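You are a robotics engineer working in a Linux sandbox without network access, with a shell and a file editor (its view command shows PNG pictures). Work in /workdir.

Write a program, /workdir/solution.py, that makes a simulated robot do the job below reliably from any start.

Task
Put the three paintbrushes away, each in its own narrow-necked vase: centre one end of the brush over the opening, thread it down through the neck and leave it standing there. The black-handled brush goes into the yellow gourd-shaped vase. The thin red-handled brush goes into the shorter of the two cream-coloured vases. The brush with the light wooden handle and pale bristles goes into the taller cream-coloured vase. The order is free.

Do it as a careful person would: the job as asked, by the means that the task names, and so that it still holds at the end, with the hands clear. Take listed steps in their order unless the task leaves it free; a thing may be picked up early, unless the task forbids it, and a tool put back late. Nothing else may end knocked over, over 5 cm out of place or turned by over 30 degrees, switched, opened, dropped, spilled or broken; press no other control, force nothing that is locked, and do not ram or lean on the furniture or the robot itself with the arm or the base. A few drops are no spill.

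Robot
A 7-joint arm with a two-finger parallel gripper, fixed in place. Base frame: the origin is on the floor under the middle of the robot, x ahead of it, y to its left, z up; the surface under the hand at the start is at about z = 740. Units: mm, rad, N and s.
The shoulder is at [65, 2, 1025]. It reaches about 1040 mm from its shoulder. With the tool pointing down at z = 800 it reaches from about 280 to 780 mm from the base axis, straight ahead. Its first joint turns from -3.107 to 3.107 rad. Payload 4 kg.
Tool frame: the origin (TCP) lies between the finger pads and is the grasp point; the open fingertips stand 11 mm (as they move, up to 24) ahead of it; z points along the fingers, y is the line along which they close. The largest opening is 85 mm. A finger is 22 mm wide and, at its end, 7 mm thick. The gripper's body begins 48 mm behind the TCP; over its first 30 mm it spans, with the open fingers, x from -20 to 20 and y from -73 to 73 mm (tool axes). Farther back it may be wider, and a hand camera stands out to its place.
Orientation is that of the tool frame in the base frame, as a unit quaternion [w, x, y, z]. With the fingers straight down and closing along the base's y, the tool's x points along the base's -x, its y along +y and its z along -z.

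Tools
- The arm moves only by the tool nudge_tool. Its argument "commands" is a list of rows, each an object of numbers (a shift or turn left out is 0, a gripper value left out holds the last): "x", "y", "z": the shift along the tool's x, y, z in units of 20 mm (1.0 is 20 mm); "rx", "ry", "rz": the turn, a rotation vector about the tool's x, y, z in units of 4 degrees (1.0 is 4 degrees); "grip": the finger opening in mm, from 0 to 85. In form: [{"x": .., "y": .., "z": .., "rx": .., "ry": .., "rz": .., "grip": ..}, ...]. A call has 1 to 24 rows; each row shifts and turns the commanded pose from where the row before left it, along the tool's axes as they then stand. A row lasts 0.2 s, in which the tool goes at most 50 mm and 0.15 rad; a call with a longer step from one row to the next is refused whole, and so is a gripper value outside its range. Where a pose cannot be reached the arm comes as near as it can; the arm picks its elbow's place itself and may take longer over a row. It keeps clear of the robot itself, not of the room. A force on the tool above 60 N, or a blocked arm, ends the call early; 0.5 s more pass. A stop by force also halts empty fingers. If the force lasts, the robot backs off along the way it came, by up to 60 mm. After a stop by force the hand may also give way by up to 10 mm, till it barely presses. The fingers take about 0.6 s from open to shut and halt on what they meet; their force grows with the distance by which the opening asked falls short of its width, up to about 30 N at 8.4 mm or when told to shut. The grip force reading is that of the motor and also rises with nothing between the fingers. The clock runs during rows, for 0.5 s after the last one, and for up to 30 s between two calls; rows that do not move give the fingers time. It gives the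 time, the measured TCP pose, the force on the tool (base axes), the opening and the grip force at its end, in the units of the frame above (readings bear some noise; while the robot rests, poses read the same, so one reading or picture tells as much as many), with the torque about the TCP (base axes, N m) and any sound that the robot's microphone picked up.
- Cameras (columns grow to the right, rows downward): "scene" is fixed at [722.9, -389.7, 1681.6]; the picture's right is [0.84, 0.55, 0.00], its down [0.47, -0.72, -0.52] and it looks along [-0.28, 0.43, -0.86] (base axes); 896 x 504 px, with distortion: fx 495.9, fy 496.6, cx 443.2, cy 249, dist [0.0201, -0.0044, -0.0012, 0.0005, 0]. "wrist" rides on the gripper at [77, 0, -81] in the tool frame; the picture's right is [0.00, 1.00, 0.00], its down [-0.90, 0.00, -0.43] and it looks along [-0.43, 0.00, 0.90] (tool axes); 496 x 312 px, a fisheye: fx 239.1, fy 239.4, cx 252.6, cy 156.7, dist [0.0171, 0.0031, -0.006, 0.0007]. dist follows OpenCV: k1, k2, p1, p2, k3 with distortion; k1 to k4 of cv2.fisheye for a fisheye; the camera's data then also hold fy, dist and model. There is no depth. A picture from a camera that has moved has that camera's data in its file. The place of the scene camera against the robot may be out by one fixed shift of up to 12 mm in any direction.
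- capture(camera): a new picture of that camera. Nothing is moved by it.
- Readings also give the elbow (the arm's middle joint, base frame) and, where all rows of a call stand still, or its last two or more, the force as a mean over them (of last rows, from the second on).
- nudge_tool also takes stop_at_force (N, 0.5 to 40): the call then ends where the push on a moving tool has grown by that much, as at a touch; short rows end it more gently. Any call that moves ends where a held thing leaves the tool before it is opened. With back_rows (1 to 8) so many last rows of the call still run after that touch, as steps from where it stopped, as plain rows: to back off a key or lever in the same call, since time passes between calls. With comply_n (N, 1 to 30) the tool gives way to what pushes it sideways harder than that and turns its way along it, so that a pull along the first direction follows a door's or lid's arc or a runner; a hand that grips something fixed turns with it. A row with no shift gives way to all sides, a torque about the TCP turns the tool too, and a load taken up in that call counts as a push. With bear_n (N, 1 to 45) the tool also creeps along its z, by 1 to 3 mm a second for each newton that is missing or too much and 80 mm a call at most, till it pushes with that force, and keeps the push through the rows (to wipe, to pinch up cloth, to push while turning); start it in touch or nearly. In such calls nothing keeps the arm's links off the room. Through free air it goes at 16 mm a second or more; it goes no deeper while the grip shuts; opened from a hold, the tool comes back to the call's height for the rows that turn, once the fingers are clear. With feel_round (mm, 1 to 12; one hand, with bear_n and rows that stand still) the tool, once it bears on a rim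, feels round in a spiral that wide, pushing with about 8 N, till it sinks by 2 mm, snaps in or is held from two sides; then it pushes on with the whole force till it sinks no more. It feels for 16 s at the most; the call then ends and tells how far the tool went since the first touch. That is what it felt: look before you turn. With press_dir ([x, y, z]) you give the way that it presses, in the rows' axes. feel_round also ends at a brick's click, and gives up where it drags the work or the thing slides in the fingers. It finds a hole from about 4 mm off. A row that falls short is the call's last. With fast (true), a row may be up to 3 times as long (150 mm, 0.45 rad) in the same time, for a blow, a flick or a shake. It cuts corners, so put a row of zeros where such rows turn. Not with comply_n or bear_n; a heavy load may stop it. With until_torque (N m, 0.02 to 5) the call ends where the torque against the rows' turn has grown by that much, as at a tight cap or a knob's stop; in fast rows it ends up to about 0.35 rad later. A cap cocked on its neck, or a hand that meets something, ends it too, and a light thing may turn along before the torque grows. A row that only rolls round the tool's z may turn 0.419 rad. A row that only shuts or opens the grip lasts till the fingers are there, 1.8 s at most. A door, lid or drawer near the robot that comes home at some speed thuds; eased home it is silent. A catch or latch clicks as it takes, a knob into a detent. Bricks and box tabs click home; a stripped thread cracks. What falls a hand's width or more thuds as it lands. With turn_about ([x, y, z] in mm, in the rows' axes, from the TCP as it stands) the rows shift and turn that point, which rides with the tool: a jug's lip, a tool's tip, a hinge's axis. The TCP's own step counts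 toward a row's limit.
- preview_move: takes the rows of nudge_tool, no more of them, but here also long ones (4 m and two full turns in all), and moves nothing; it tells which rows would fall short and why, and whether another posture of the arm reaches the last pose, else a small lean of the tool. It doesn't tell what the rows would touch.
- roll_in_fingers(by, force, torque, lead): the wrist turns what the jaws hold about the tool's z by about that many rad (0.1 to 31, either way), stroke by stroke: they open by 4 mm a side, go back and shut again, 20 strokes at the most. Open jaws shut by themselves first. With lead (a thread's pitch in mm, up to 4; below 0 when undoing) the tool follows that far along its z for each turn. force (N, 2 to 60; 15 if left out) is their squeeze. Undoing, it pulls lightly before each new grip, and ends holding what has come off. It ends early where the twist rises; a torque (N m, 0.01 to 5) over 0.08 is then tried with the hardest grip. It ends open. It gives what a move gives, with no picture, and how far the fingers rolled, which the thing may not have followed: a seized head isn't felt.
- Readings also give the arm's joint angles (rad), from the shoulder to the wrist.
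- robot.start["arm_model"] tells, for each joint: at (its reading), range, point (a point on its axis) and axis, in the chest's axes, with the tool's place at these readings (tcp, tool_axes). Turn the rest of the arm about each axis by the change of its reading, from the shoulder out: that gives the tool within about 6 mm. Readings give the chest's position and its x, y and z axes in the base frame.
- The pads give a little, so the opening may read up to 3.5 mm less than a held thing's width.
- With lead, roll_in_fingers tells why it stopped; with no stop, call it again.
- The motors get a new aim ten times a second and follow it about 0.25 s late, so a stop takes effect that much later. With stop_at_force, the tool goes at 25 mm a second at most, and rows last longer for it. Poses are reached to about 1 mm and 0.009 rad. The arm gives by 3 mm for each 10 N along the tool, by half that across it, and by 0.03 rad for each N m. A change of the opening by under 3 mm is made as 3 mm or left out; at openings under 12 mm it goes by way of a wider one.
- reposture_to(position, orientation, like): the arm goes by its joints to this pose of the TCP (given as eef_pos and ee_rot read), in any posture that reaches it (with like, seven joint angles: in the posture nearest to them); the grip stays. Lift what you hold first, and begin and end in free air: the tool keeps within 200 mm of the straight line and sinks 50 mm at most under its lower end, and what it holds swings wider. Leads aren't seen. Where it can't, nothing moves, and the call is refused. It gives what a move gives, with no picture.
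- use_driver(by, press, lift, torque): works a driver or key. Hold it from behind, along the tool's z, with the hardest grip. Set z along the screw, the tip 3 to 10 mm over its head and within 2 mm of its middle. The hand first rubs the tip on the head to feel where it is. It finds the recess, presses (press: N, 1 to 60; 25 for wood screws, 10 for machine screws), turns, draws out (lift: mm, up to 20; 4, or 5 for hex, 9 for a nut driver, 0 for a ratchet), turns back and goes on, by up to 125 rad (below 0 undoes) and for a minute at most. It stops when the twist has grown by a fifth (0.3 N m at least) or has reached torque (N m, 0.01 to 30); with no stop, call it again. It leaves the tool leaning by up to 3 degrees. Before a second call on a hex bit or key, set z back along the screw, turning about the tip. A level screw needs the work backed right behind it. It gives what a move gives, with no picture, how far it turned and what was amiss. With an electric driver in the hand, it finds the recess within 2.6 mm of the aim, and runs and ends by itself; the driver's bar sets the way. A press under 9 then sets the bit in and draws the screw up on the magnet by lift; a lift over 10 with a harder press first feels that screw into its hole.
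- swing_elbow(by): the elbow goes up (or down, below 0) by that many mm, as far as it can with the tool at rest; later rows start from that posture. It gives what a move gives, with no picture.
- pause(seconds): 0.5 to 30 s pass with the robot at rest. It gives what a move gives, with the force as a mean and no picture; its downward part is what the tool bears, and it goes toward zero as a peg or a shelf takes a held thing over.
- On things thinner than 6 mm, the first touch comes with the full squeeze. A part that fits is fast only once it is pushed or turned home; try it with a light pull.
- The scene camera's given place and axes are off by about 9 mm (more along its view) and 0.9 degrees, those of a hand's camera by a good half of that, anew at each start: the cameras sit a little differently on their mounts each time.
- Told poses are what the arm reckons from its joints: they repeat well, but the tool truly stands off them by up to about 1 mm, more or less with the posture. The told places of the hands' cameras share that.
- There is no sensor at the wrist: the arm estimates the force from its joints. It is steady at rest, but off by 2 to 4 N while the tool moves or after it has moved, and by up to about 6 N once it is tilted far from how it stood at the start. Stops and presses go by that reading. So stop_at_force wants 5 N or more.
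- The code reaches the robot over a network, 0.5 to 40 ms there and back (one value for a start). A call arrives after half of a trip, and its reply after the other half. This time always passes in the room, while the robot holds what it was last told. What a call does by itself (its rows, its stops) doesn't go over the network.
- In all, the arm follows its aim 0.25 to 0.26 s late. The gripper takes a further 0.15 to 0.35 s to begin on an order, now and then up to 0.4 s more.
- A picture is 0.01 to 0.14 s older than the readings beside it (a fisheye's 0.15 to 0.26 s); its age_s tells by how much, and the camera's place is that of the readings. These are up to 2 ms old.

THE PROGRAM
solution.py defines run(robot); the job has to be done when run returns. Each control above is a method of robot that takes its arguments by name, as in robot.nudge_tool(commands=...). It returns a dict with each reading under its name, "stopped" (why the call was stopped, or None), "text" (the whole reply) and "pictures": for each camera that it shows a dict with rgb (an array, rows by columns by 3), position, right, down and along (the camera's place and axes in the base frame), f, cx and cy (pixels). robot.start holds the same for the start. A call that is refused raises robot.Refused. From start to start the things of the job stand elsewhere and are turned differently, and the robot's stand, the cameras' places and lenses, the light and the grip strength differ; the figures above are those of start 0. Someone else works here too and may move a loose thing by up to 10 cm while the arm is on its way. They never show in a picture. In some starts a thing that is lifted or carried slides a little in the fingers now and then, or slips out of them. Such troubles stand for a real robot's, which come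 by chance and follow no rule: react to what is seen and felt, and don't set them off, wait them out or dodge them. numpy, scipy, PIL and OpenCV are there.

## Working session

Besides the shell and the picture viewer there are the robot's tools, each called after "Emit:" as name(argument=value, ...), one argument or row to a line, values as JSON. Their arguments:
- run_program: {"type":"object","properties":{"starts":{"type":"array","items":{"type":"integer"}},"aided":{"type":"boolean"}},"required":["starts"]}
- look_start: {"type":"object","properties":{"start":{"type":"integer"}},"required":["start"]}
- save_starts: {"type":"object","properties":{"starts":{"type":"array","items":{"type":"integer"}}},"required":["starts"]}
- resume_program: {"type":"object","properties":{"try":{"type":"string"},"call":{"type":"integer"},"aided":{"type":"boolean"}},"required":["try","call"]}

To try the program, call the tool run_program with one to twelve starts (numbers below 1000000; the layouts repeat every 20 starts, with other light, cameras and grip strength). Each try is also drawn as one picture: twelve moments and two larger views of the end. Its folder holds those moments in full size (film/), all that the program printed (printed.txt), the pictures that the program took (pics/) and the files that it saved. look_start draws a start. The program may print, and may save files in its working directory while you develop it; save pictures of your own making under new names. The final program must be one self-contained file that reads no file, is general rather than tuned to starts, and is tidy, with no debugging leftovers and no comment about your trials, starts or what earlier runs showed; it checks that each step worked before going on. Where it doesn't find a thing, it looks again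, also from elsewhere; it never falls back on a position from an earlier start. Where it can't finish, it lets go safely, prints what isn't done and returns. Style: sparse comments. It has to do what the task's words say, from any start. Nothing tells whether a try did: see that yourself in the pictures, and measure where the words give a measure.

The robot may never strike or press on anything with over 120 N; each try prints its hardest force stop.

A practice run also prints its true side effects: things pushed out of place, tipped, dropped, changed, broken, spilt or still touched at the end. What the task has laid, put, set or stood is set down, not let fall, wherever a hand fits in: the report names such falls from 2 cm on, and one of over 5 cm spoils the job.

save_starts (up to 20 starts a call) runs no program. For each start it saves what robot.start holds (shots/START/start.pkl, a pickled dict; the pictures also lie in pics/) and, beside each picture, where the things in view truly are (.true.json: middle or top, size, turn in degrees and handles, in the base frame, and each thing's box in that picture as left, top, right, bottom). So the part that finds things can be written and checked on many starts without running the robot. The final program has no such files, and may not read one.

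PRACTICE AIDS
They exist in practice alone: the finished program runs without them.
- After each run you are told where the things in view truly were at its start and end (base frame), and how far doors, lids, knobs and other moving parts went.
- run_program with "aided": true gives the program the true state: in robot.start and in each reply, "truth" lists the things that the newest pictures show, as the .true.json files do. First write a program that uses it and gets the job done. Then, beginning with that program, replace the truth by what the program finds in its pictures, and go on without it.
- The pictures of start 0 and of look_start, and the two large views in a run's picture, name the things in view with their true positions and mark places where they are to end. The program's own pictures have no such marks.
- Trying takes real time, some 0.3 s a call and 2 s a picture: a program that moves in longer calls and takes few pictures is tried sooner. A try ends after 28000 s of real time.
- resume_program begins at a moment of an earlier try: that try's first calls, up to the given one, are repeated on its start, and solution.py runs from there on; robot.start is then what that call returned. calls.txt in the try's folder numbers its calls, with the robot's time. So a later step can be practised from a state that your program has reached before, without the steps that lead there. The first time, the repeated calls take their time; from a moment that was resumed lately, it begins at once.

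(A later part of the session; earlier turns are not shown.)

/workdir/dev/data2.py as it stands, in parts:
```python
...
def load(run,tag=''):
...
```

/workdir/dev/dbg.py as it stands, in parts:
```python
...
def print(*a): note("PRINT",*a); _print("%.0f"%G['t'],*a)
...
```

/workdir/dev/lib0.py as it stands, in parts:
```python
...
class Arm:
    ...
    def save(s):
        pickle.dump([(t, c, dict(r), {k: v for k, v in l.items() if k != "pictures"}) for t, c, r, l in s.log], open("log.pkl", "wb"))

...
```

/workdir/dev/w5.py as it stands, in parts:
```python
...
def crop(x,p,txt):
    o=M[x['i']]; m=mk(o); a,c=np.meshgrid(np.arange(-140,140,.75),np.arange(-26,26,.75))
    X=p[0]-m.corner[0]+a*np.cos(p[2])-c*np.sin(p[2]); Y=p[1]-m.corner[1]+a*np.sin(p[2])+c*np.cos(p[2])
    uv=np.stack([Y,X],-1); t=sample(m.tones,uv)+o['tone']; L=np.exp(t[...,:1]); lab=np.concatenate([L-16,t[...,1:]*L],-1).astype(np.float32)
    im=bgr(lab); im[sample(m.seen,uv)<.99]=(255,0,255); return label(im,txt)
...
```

View /workdir/runs/016_start110/film.png

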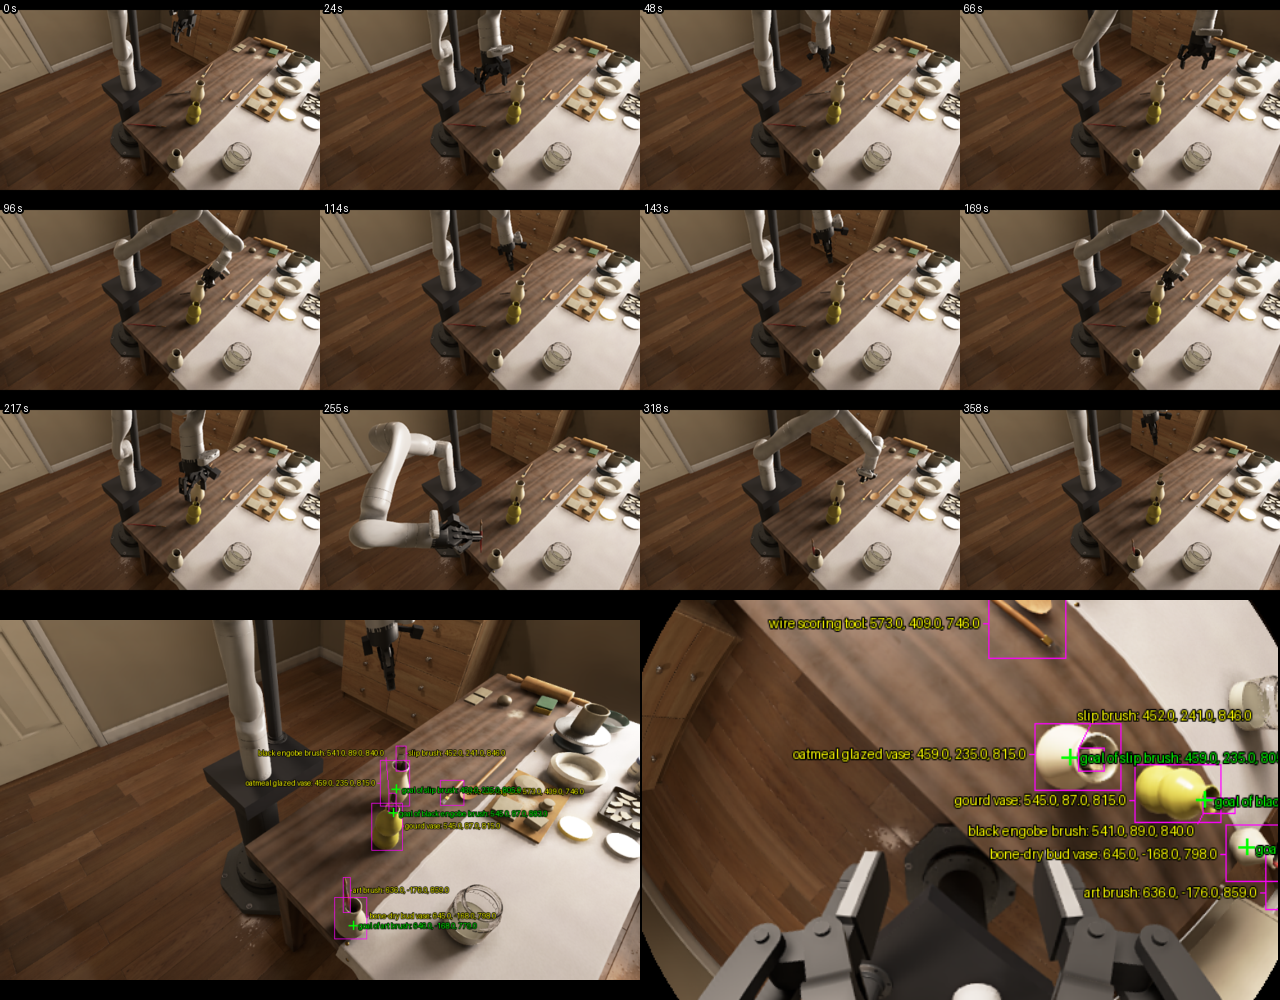

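```bash
cd /workdir/runs; ls 016_start110 016_start110/film; cat 016_start110/printed.txt; python -c "
from PIL import Image
import glob
for f in sorted(glob.glob('016_start110/film/*')): print(f, Image.open(f).size)
print(Image.open('016_start110/film.png').size)"
```

```text
016_start110:
calls.txt
film
film.png
pics
printed.txt
solution.py

016_start110/film:
00_0s.png
01_24s.png
02_48s.png
03_66s.png
04_96s.png
05_114s.png
06_143s.png
07_169s.png
08_217s.png
09_255s.png
10_318s.png
11_358s.png
black brush: the fingers met something above the table
black brush: the fingers did not shut on it
black brush: it slipped out of the fingers
016_start110/film/00_0s.png (640, 400)
016_start110/film/01_24s.png (640, 400)
016_start110/film/02_48s.png (640, 400)
016_start110/film/03_66s.png (640, 400)
016_start110/film/04_96s.png (640, 400)
016_start110/film/05_114s.png (640, 400)
016_start110/film/06_143s.png (640, 400)
016_start110/film/07_169s.png (640, 400)
016_start110/film/08_217s.png (640, 400)
016_start110/film/09_255s.png (640, 400)
016_start110/film/10_318s.png (640, 400)
016_start110/film/11_358s.png (640, 400)
(1280, 1000)
```

```bash
cd /workdir/runs; python - <<'E'
from PIL import Image, ImageDraw
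import glob
ds=sorted(glob.glob('016_start*'),key=lambda d:int(d.split('start')[1]))
W=Image.new('RGB',(4*400,3*400))
for i,d in enumerate(ds):
    f=sorted(glob.glob(d+'/film/*'))[-1]
    im=Image.open(f).convert('RGB').crop((270,110,540,380)).resize((400,400),Image.LANCZOS)
    ImageDraw.Draw(im).text((4,4),d,fill='yellow')
    W.paste(im,(i%4*400,i//4*400))
W.save('/workdir/dev/ends016.png')
E
head -c 1500 016_start105/calls.txt; ls 016_start105/pics | head -80 | tr '\n' ' '
```

```text
1 13.9 s reposture_to
2 15.0 s pause
3 15.0 s capture
4 17.1 s reposture_to
5 18.2 s pause
6 18.2 s capture
7 20.4 s reposture_to
8 21.4 s pause
9 21.5 s capture
10 27.4 s reposture_to
11 28.5 s pause
12 28.5 s capture
13 30.7 s reposture_to
14 31.8 s pause
15 31.8 s capture
16 33.7 s reposture_to
17 34.8 s pause
18 34.8 s capture
19 38.1 s reposture_to
20 39.2 s pause
21 39.2 s capture
22 41.4 s reposture_to
23 42.5 s pause
24 42.5 s capture
25 47.5 s nudge_tool
26 52.5 s reposture_to
27 53.5 s pause
28 53.5 s capture
29 56.5 s reposture_to
30 57.5 s pause
31 57.6 s capture
32 60.7 s reposture_to
33 62.3 s nudge_tool
34 63.6 s nudge_tool
35 67.5 s nudge_tool
36 69.3 s nudge_tool
37 72.4 s nudge_tool
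38 73.1 s nudge_tool
39 74.2 s nudge_tool
40 75.4 s nudge_tool
41 77.7 s nudge_tool
42 79.2 s nudge_tool
43 82.1 s reposture_to
44 83.2 s pause
45 83.2 s capture
46 86.2 s reposture_to
47 87.2 s pause
48 87.2 s capture
49 90.1 s reposture_to
50 91.2 s pause
51 91.2 s capture
52 95.5 s reposture_to
53 96.5 s pause
54 96.6 s capture
55 99.1 s reposture_to
56 100.8 s nudge_tool
57 102.2 s nudge_tool
58 106.1 s nudge_tool
59 107.6 s nudge_tool
60 111.0 s nudge_tool
61 111.7 s nudge_tool
62 113.0 s nudge_tool
63 114.2 s nudge_tool
64 116.1 s nudge_tool
65 119.0 s reposture_to
66 120.0 s pause
67 120.0 s capture
68 122.5 s reposture_to
69 124.4 s nudge_tool
70 128.0 s nudge_tool
71 128.9 s nudge_tool
72 130.6 s nudge_tool
73 132.2 s nudge_tool
74 136.1 s reposture_to
75 137.2 s pause
7000_scene.json 000_scene.png 000_wrist.json 000_wrist.png 004_wrist.json 004_wrist.png 007_wrist.json 007_wrist.png 011_wrist.json 011_wrist.png 015_wrist.json 015_wrist.png 018_wrist.json 018_wrist.png 022_wrist.json 022_wrist.png 026_wrist.json 026_wrist.png 029_wrist.json 029_wrist.png 035_wrist.json 035_wrist.png 038_wrist.json 038_wrist.png 056_wrist.json 056_wrist.png 060_wrist.json 060_wrist.png 063_wrist.json 063_wrist.png 067_wrist.json 067_wrist.png 083_wrist.json 083_wrist.png 094_wrist.json 094_wrist.png 098_wrist.json 098_wrist.png 118_wrist.json 118_wrist.png 121_wrist.json 121_wrist.png 125_wrist.json 125_wrist.png 128_wrist.json 128_wrist.png 133_wrist.json 133_wrist.png 145_wrist.json 145_wrist.png 149_wrist.json 149_wrist.png 153_wrist.json 153_wrist.png 170_wrist.json 170_wrist.png 173_wrist.json 173_wrist.png 176_wrist.json 176_wrist.png 179_wrist.json 179_wrist.png 185_wrist.json 185_wrist.png 196_wrist.json 196_wrist.png 200_wrist.json 200_wrist.png 204_wrist.json 204_wrist.png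 221_wrist.json 221_wrist.png 224_wrist.json 224_wrist.png 227_wrist.json 227_wrist.png 230_wrist.json 230_wrist.png 235_wrist.json 235_wrist.png 
```

View /workdir/dev/ends016.png

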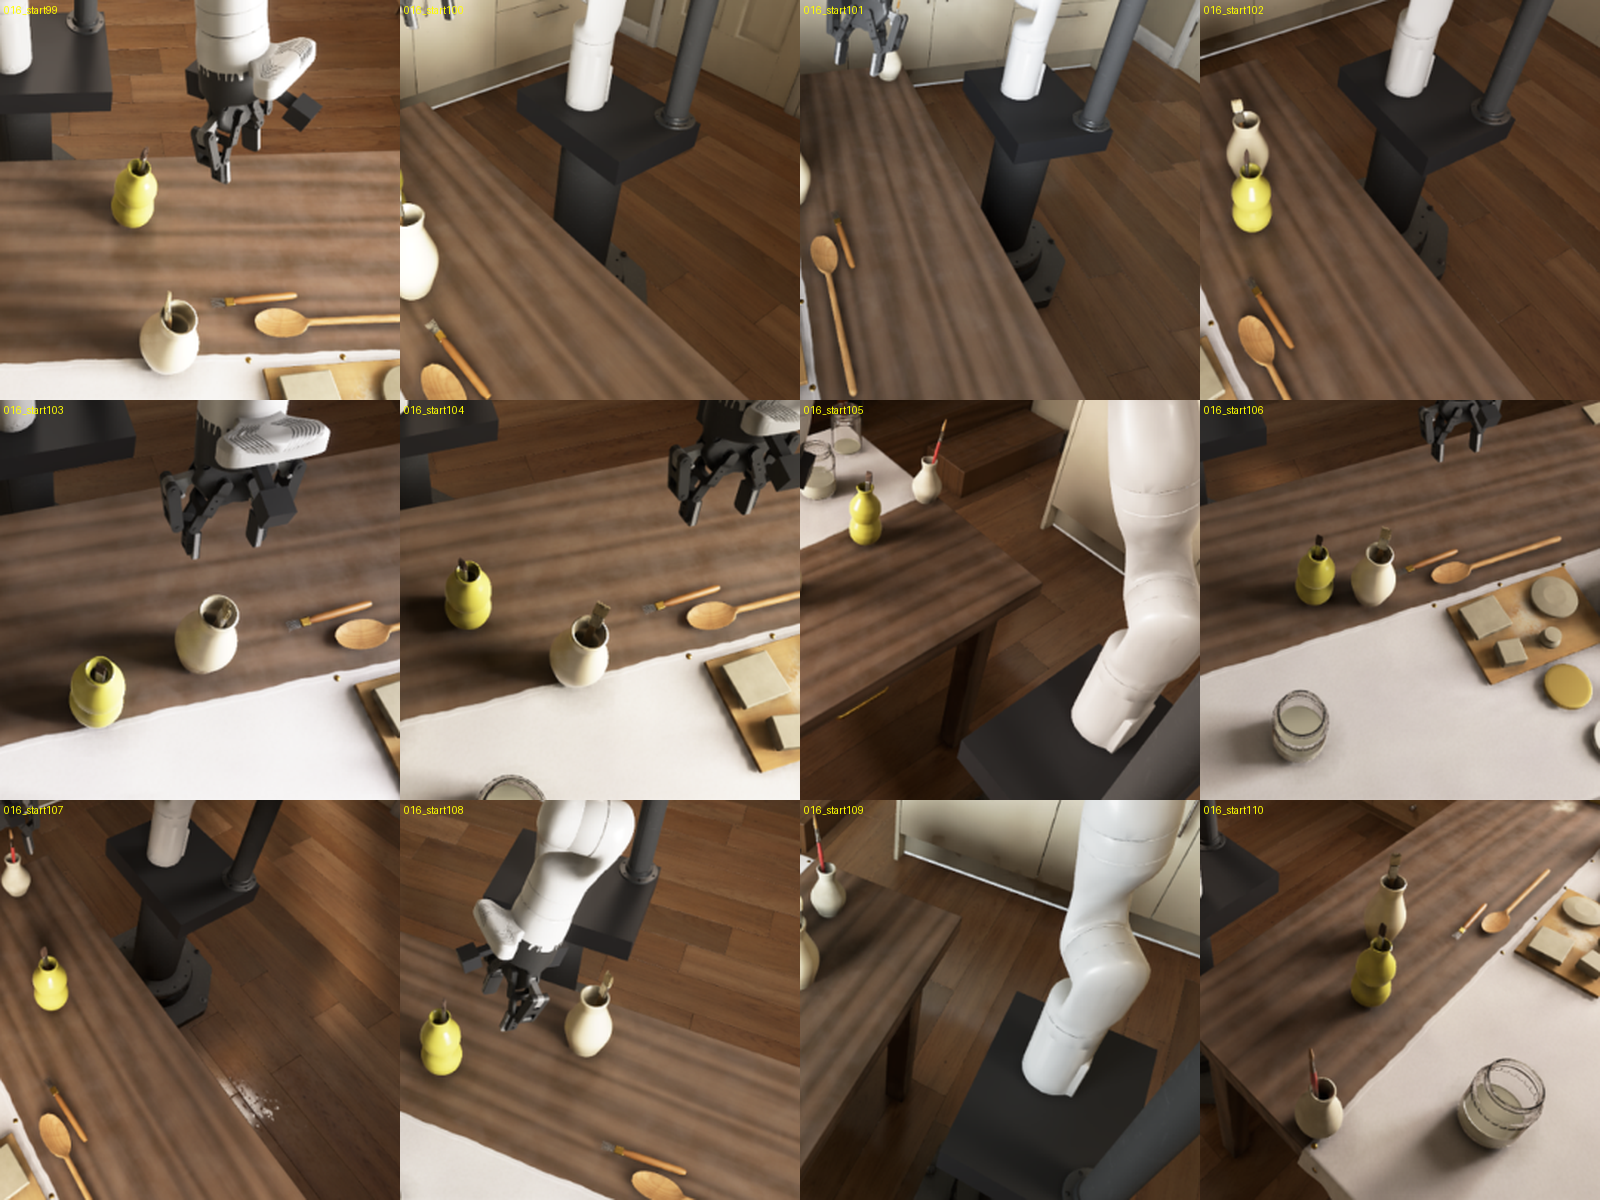

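```bash
cd /workdir/runs; cat > ../dev/ends.py <<'E'
from PIL import Image, ImageDraw
import glob,sys
ds=sorted(glob.glob(f'/workdir/runs/{sys.argv[1]}_start*'),key=lambda d:int(d.split('start')[1]))
W=Image.new('RGB',(3*640,4*360))
for i,d in enumerate(ds):
    f=sorted(glob.glob(d+'/film/*'))[-1]
    im=Image.open(f).convert('RGB').crop((0,20,640,380))
    ImageDraw.Draw(im).text((4,4),d.split('/')[-1],fill='yellow')
    W.paste(im,(i%3*640,i//3*360))
W.save('/workdir/dev/ends.png')
E
python ../dev/ends.py 016; cat 016_start105/pics/038_wrist.json; sed -n 1,140p 016_start99/calls.txt | awk '{printf "%s:%s ", $1, substr($4,1,3)}'
```

```text
{"position": [513.6, -27.1, 1069.4], "right": [-0.0028, -1.0, -0.0027], "down": [-0.9894, 0.0024, 0.1448], "along": [-0.1448, 0.0031, -0.9894], "f": 239.1, "cx": 252.6, "cy": 156.7, "fy": 239.4, "dist": [0.0171, 0.0031, -0.006, 0.0007], "model": "fisheye", "age_s": 0.178}1:rep 2:pau 3:cap 4:rep 5:pau 6:cap 7:rep 8:pau 9:cap 10:rep 11:pau 12:cap 13:rep 14:pau 15:cap 16:rep 17:pau 18:cap 19:rep 20:pau 21:cap 22:rep 23:pau 24:cap 25:nud 26:rep 27:pau 28:cap 29:rep 30:pau 31:cap 32:rep 33:nud 34:nud 35:nud 36:nud 37:nud 38:nud 39:nud 40:nud 41:nud 42:rep 43:rep 44:nud 45:pau 46:cap 47:nud 48:pau 49:cap 50:nud 51:pau 52:cap 53:nud 54:pau 55:cap 56:rep 57:rep 58:nud 59:pau 60:cap 61:nud 62:pau 63:cap 64:nud 65:pau 66:cap 67:nud 68:pau 69:cap 70:nud 71:nud 72:nud 73:pau 74:cap 75:nud 76:nud 77:nud 78:nud 79:nud 80:nud 81:rep 82:rep 83:pau 84:cap 85:nud 86:rep 87:pau 88:cap 89:rep 90:pau 91:cap 92:rep 93:nud 94:nud 95:nud 96:nud 97:nud 98:nud 99:nud 100:nud 101:nud 102:nud 103:rep 104:pau 105:cap 106:rep 107:pau 108:cap 109:rep 110:pau 111:cap 112:rep 113:pau 114:cap 115:rep 116:nud 117:nud 118:nud 119:nud 120:nud 121:nud 122:nud 123:nud 124:nud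 125:nud 126:rep 127:pau 128:cap 129:rep 130:pau 131:cap 132:rep 133:nud 134:nud 135:nud 136:nud 137:nud 138:nud 139:nud 140:nud 
```

View /workdir/dev/ends.png

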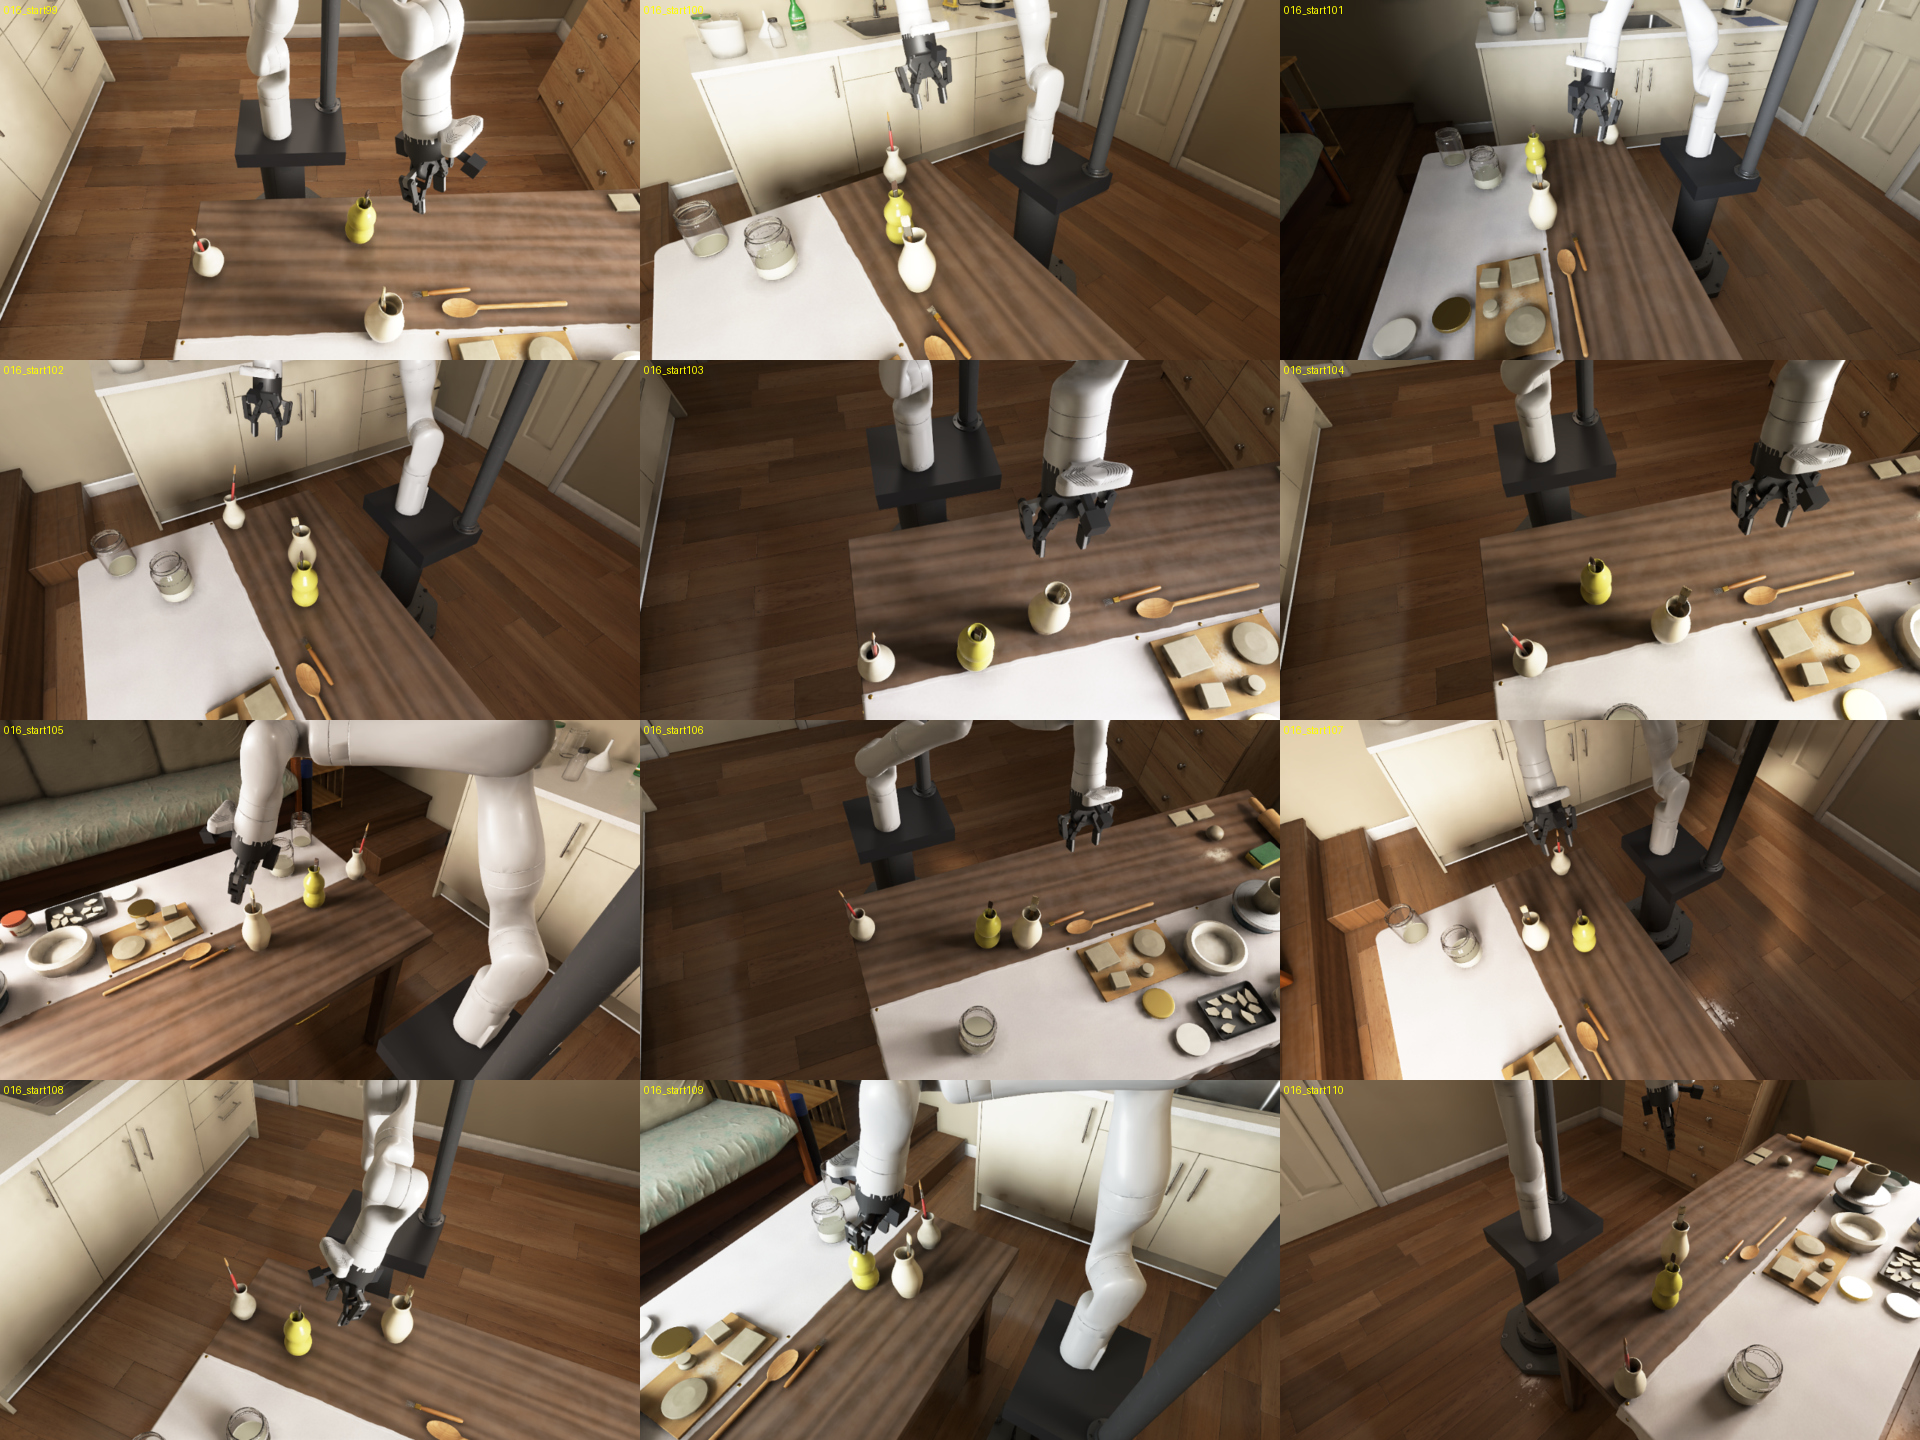

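```bash
cd /workdir/runs; cat > ../dev/misses.py <<'E'
from PIL import Image, ImageDraw
import glob,sys,json,numpy as np
ds=sorted(glob.glob(f'/workdir/runs/{sys.argv[1]}_start*'),key=lambda d:int(d.split('start')[1]))
pairs=[]
for d in ds:
    calls=[l.split()[3] for l in open(d+'/calls.txt')]
    caps=[i for i,c in enumerate(calls) if c=='capture']
    pics=sorted(glob.glob(d+'/pics/*_wrist.png'))[1:]
    assert len(pics)==len(caps),(d,len(pics),len(caps))
    P=[np.array(json.load(open(p[:-3]+'json'))['position']) for p in pics]
    for k in range(len(caps)-2):
        between=calls[caps[k]:caps[k+1]]
        if abs(P[k][2]-1069)<8 and between.count('nudge_tool')>=6:
            for j in (k+1,k+2,k+3):
                if j<len(P) and np.linalg.norm(P[j]-P[k])<8 and abs(P[k+1][2]-1189)<10:
                    pairs.append((d.split('start')[1],pics[k],pics[j])); break
print(len(pairs))
n=len(pairs)
W=Image.new('RGB',(4*496,(n+1)//2*312))
for i,(s,a,b) in enumerate(pairs):
    for j,f in enumerate((a,b)):
        im=Image.open(f).convert('RGB'); ImageDraw.Draw(im).text((4,4),s+' '+f.split('/')[-1],fill='yellow')
        W.paste(im,((i%2*2+j)*496,i//2*312))
W.save('/workdir/dev/miss.png')
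E
python ../dev/misses.py 016
```

```text
9
```

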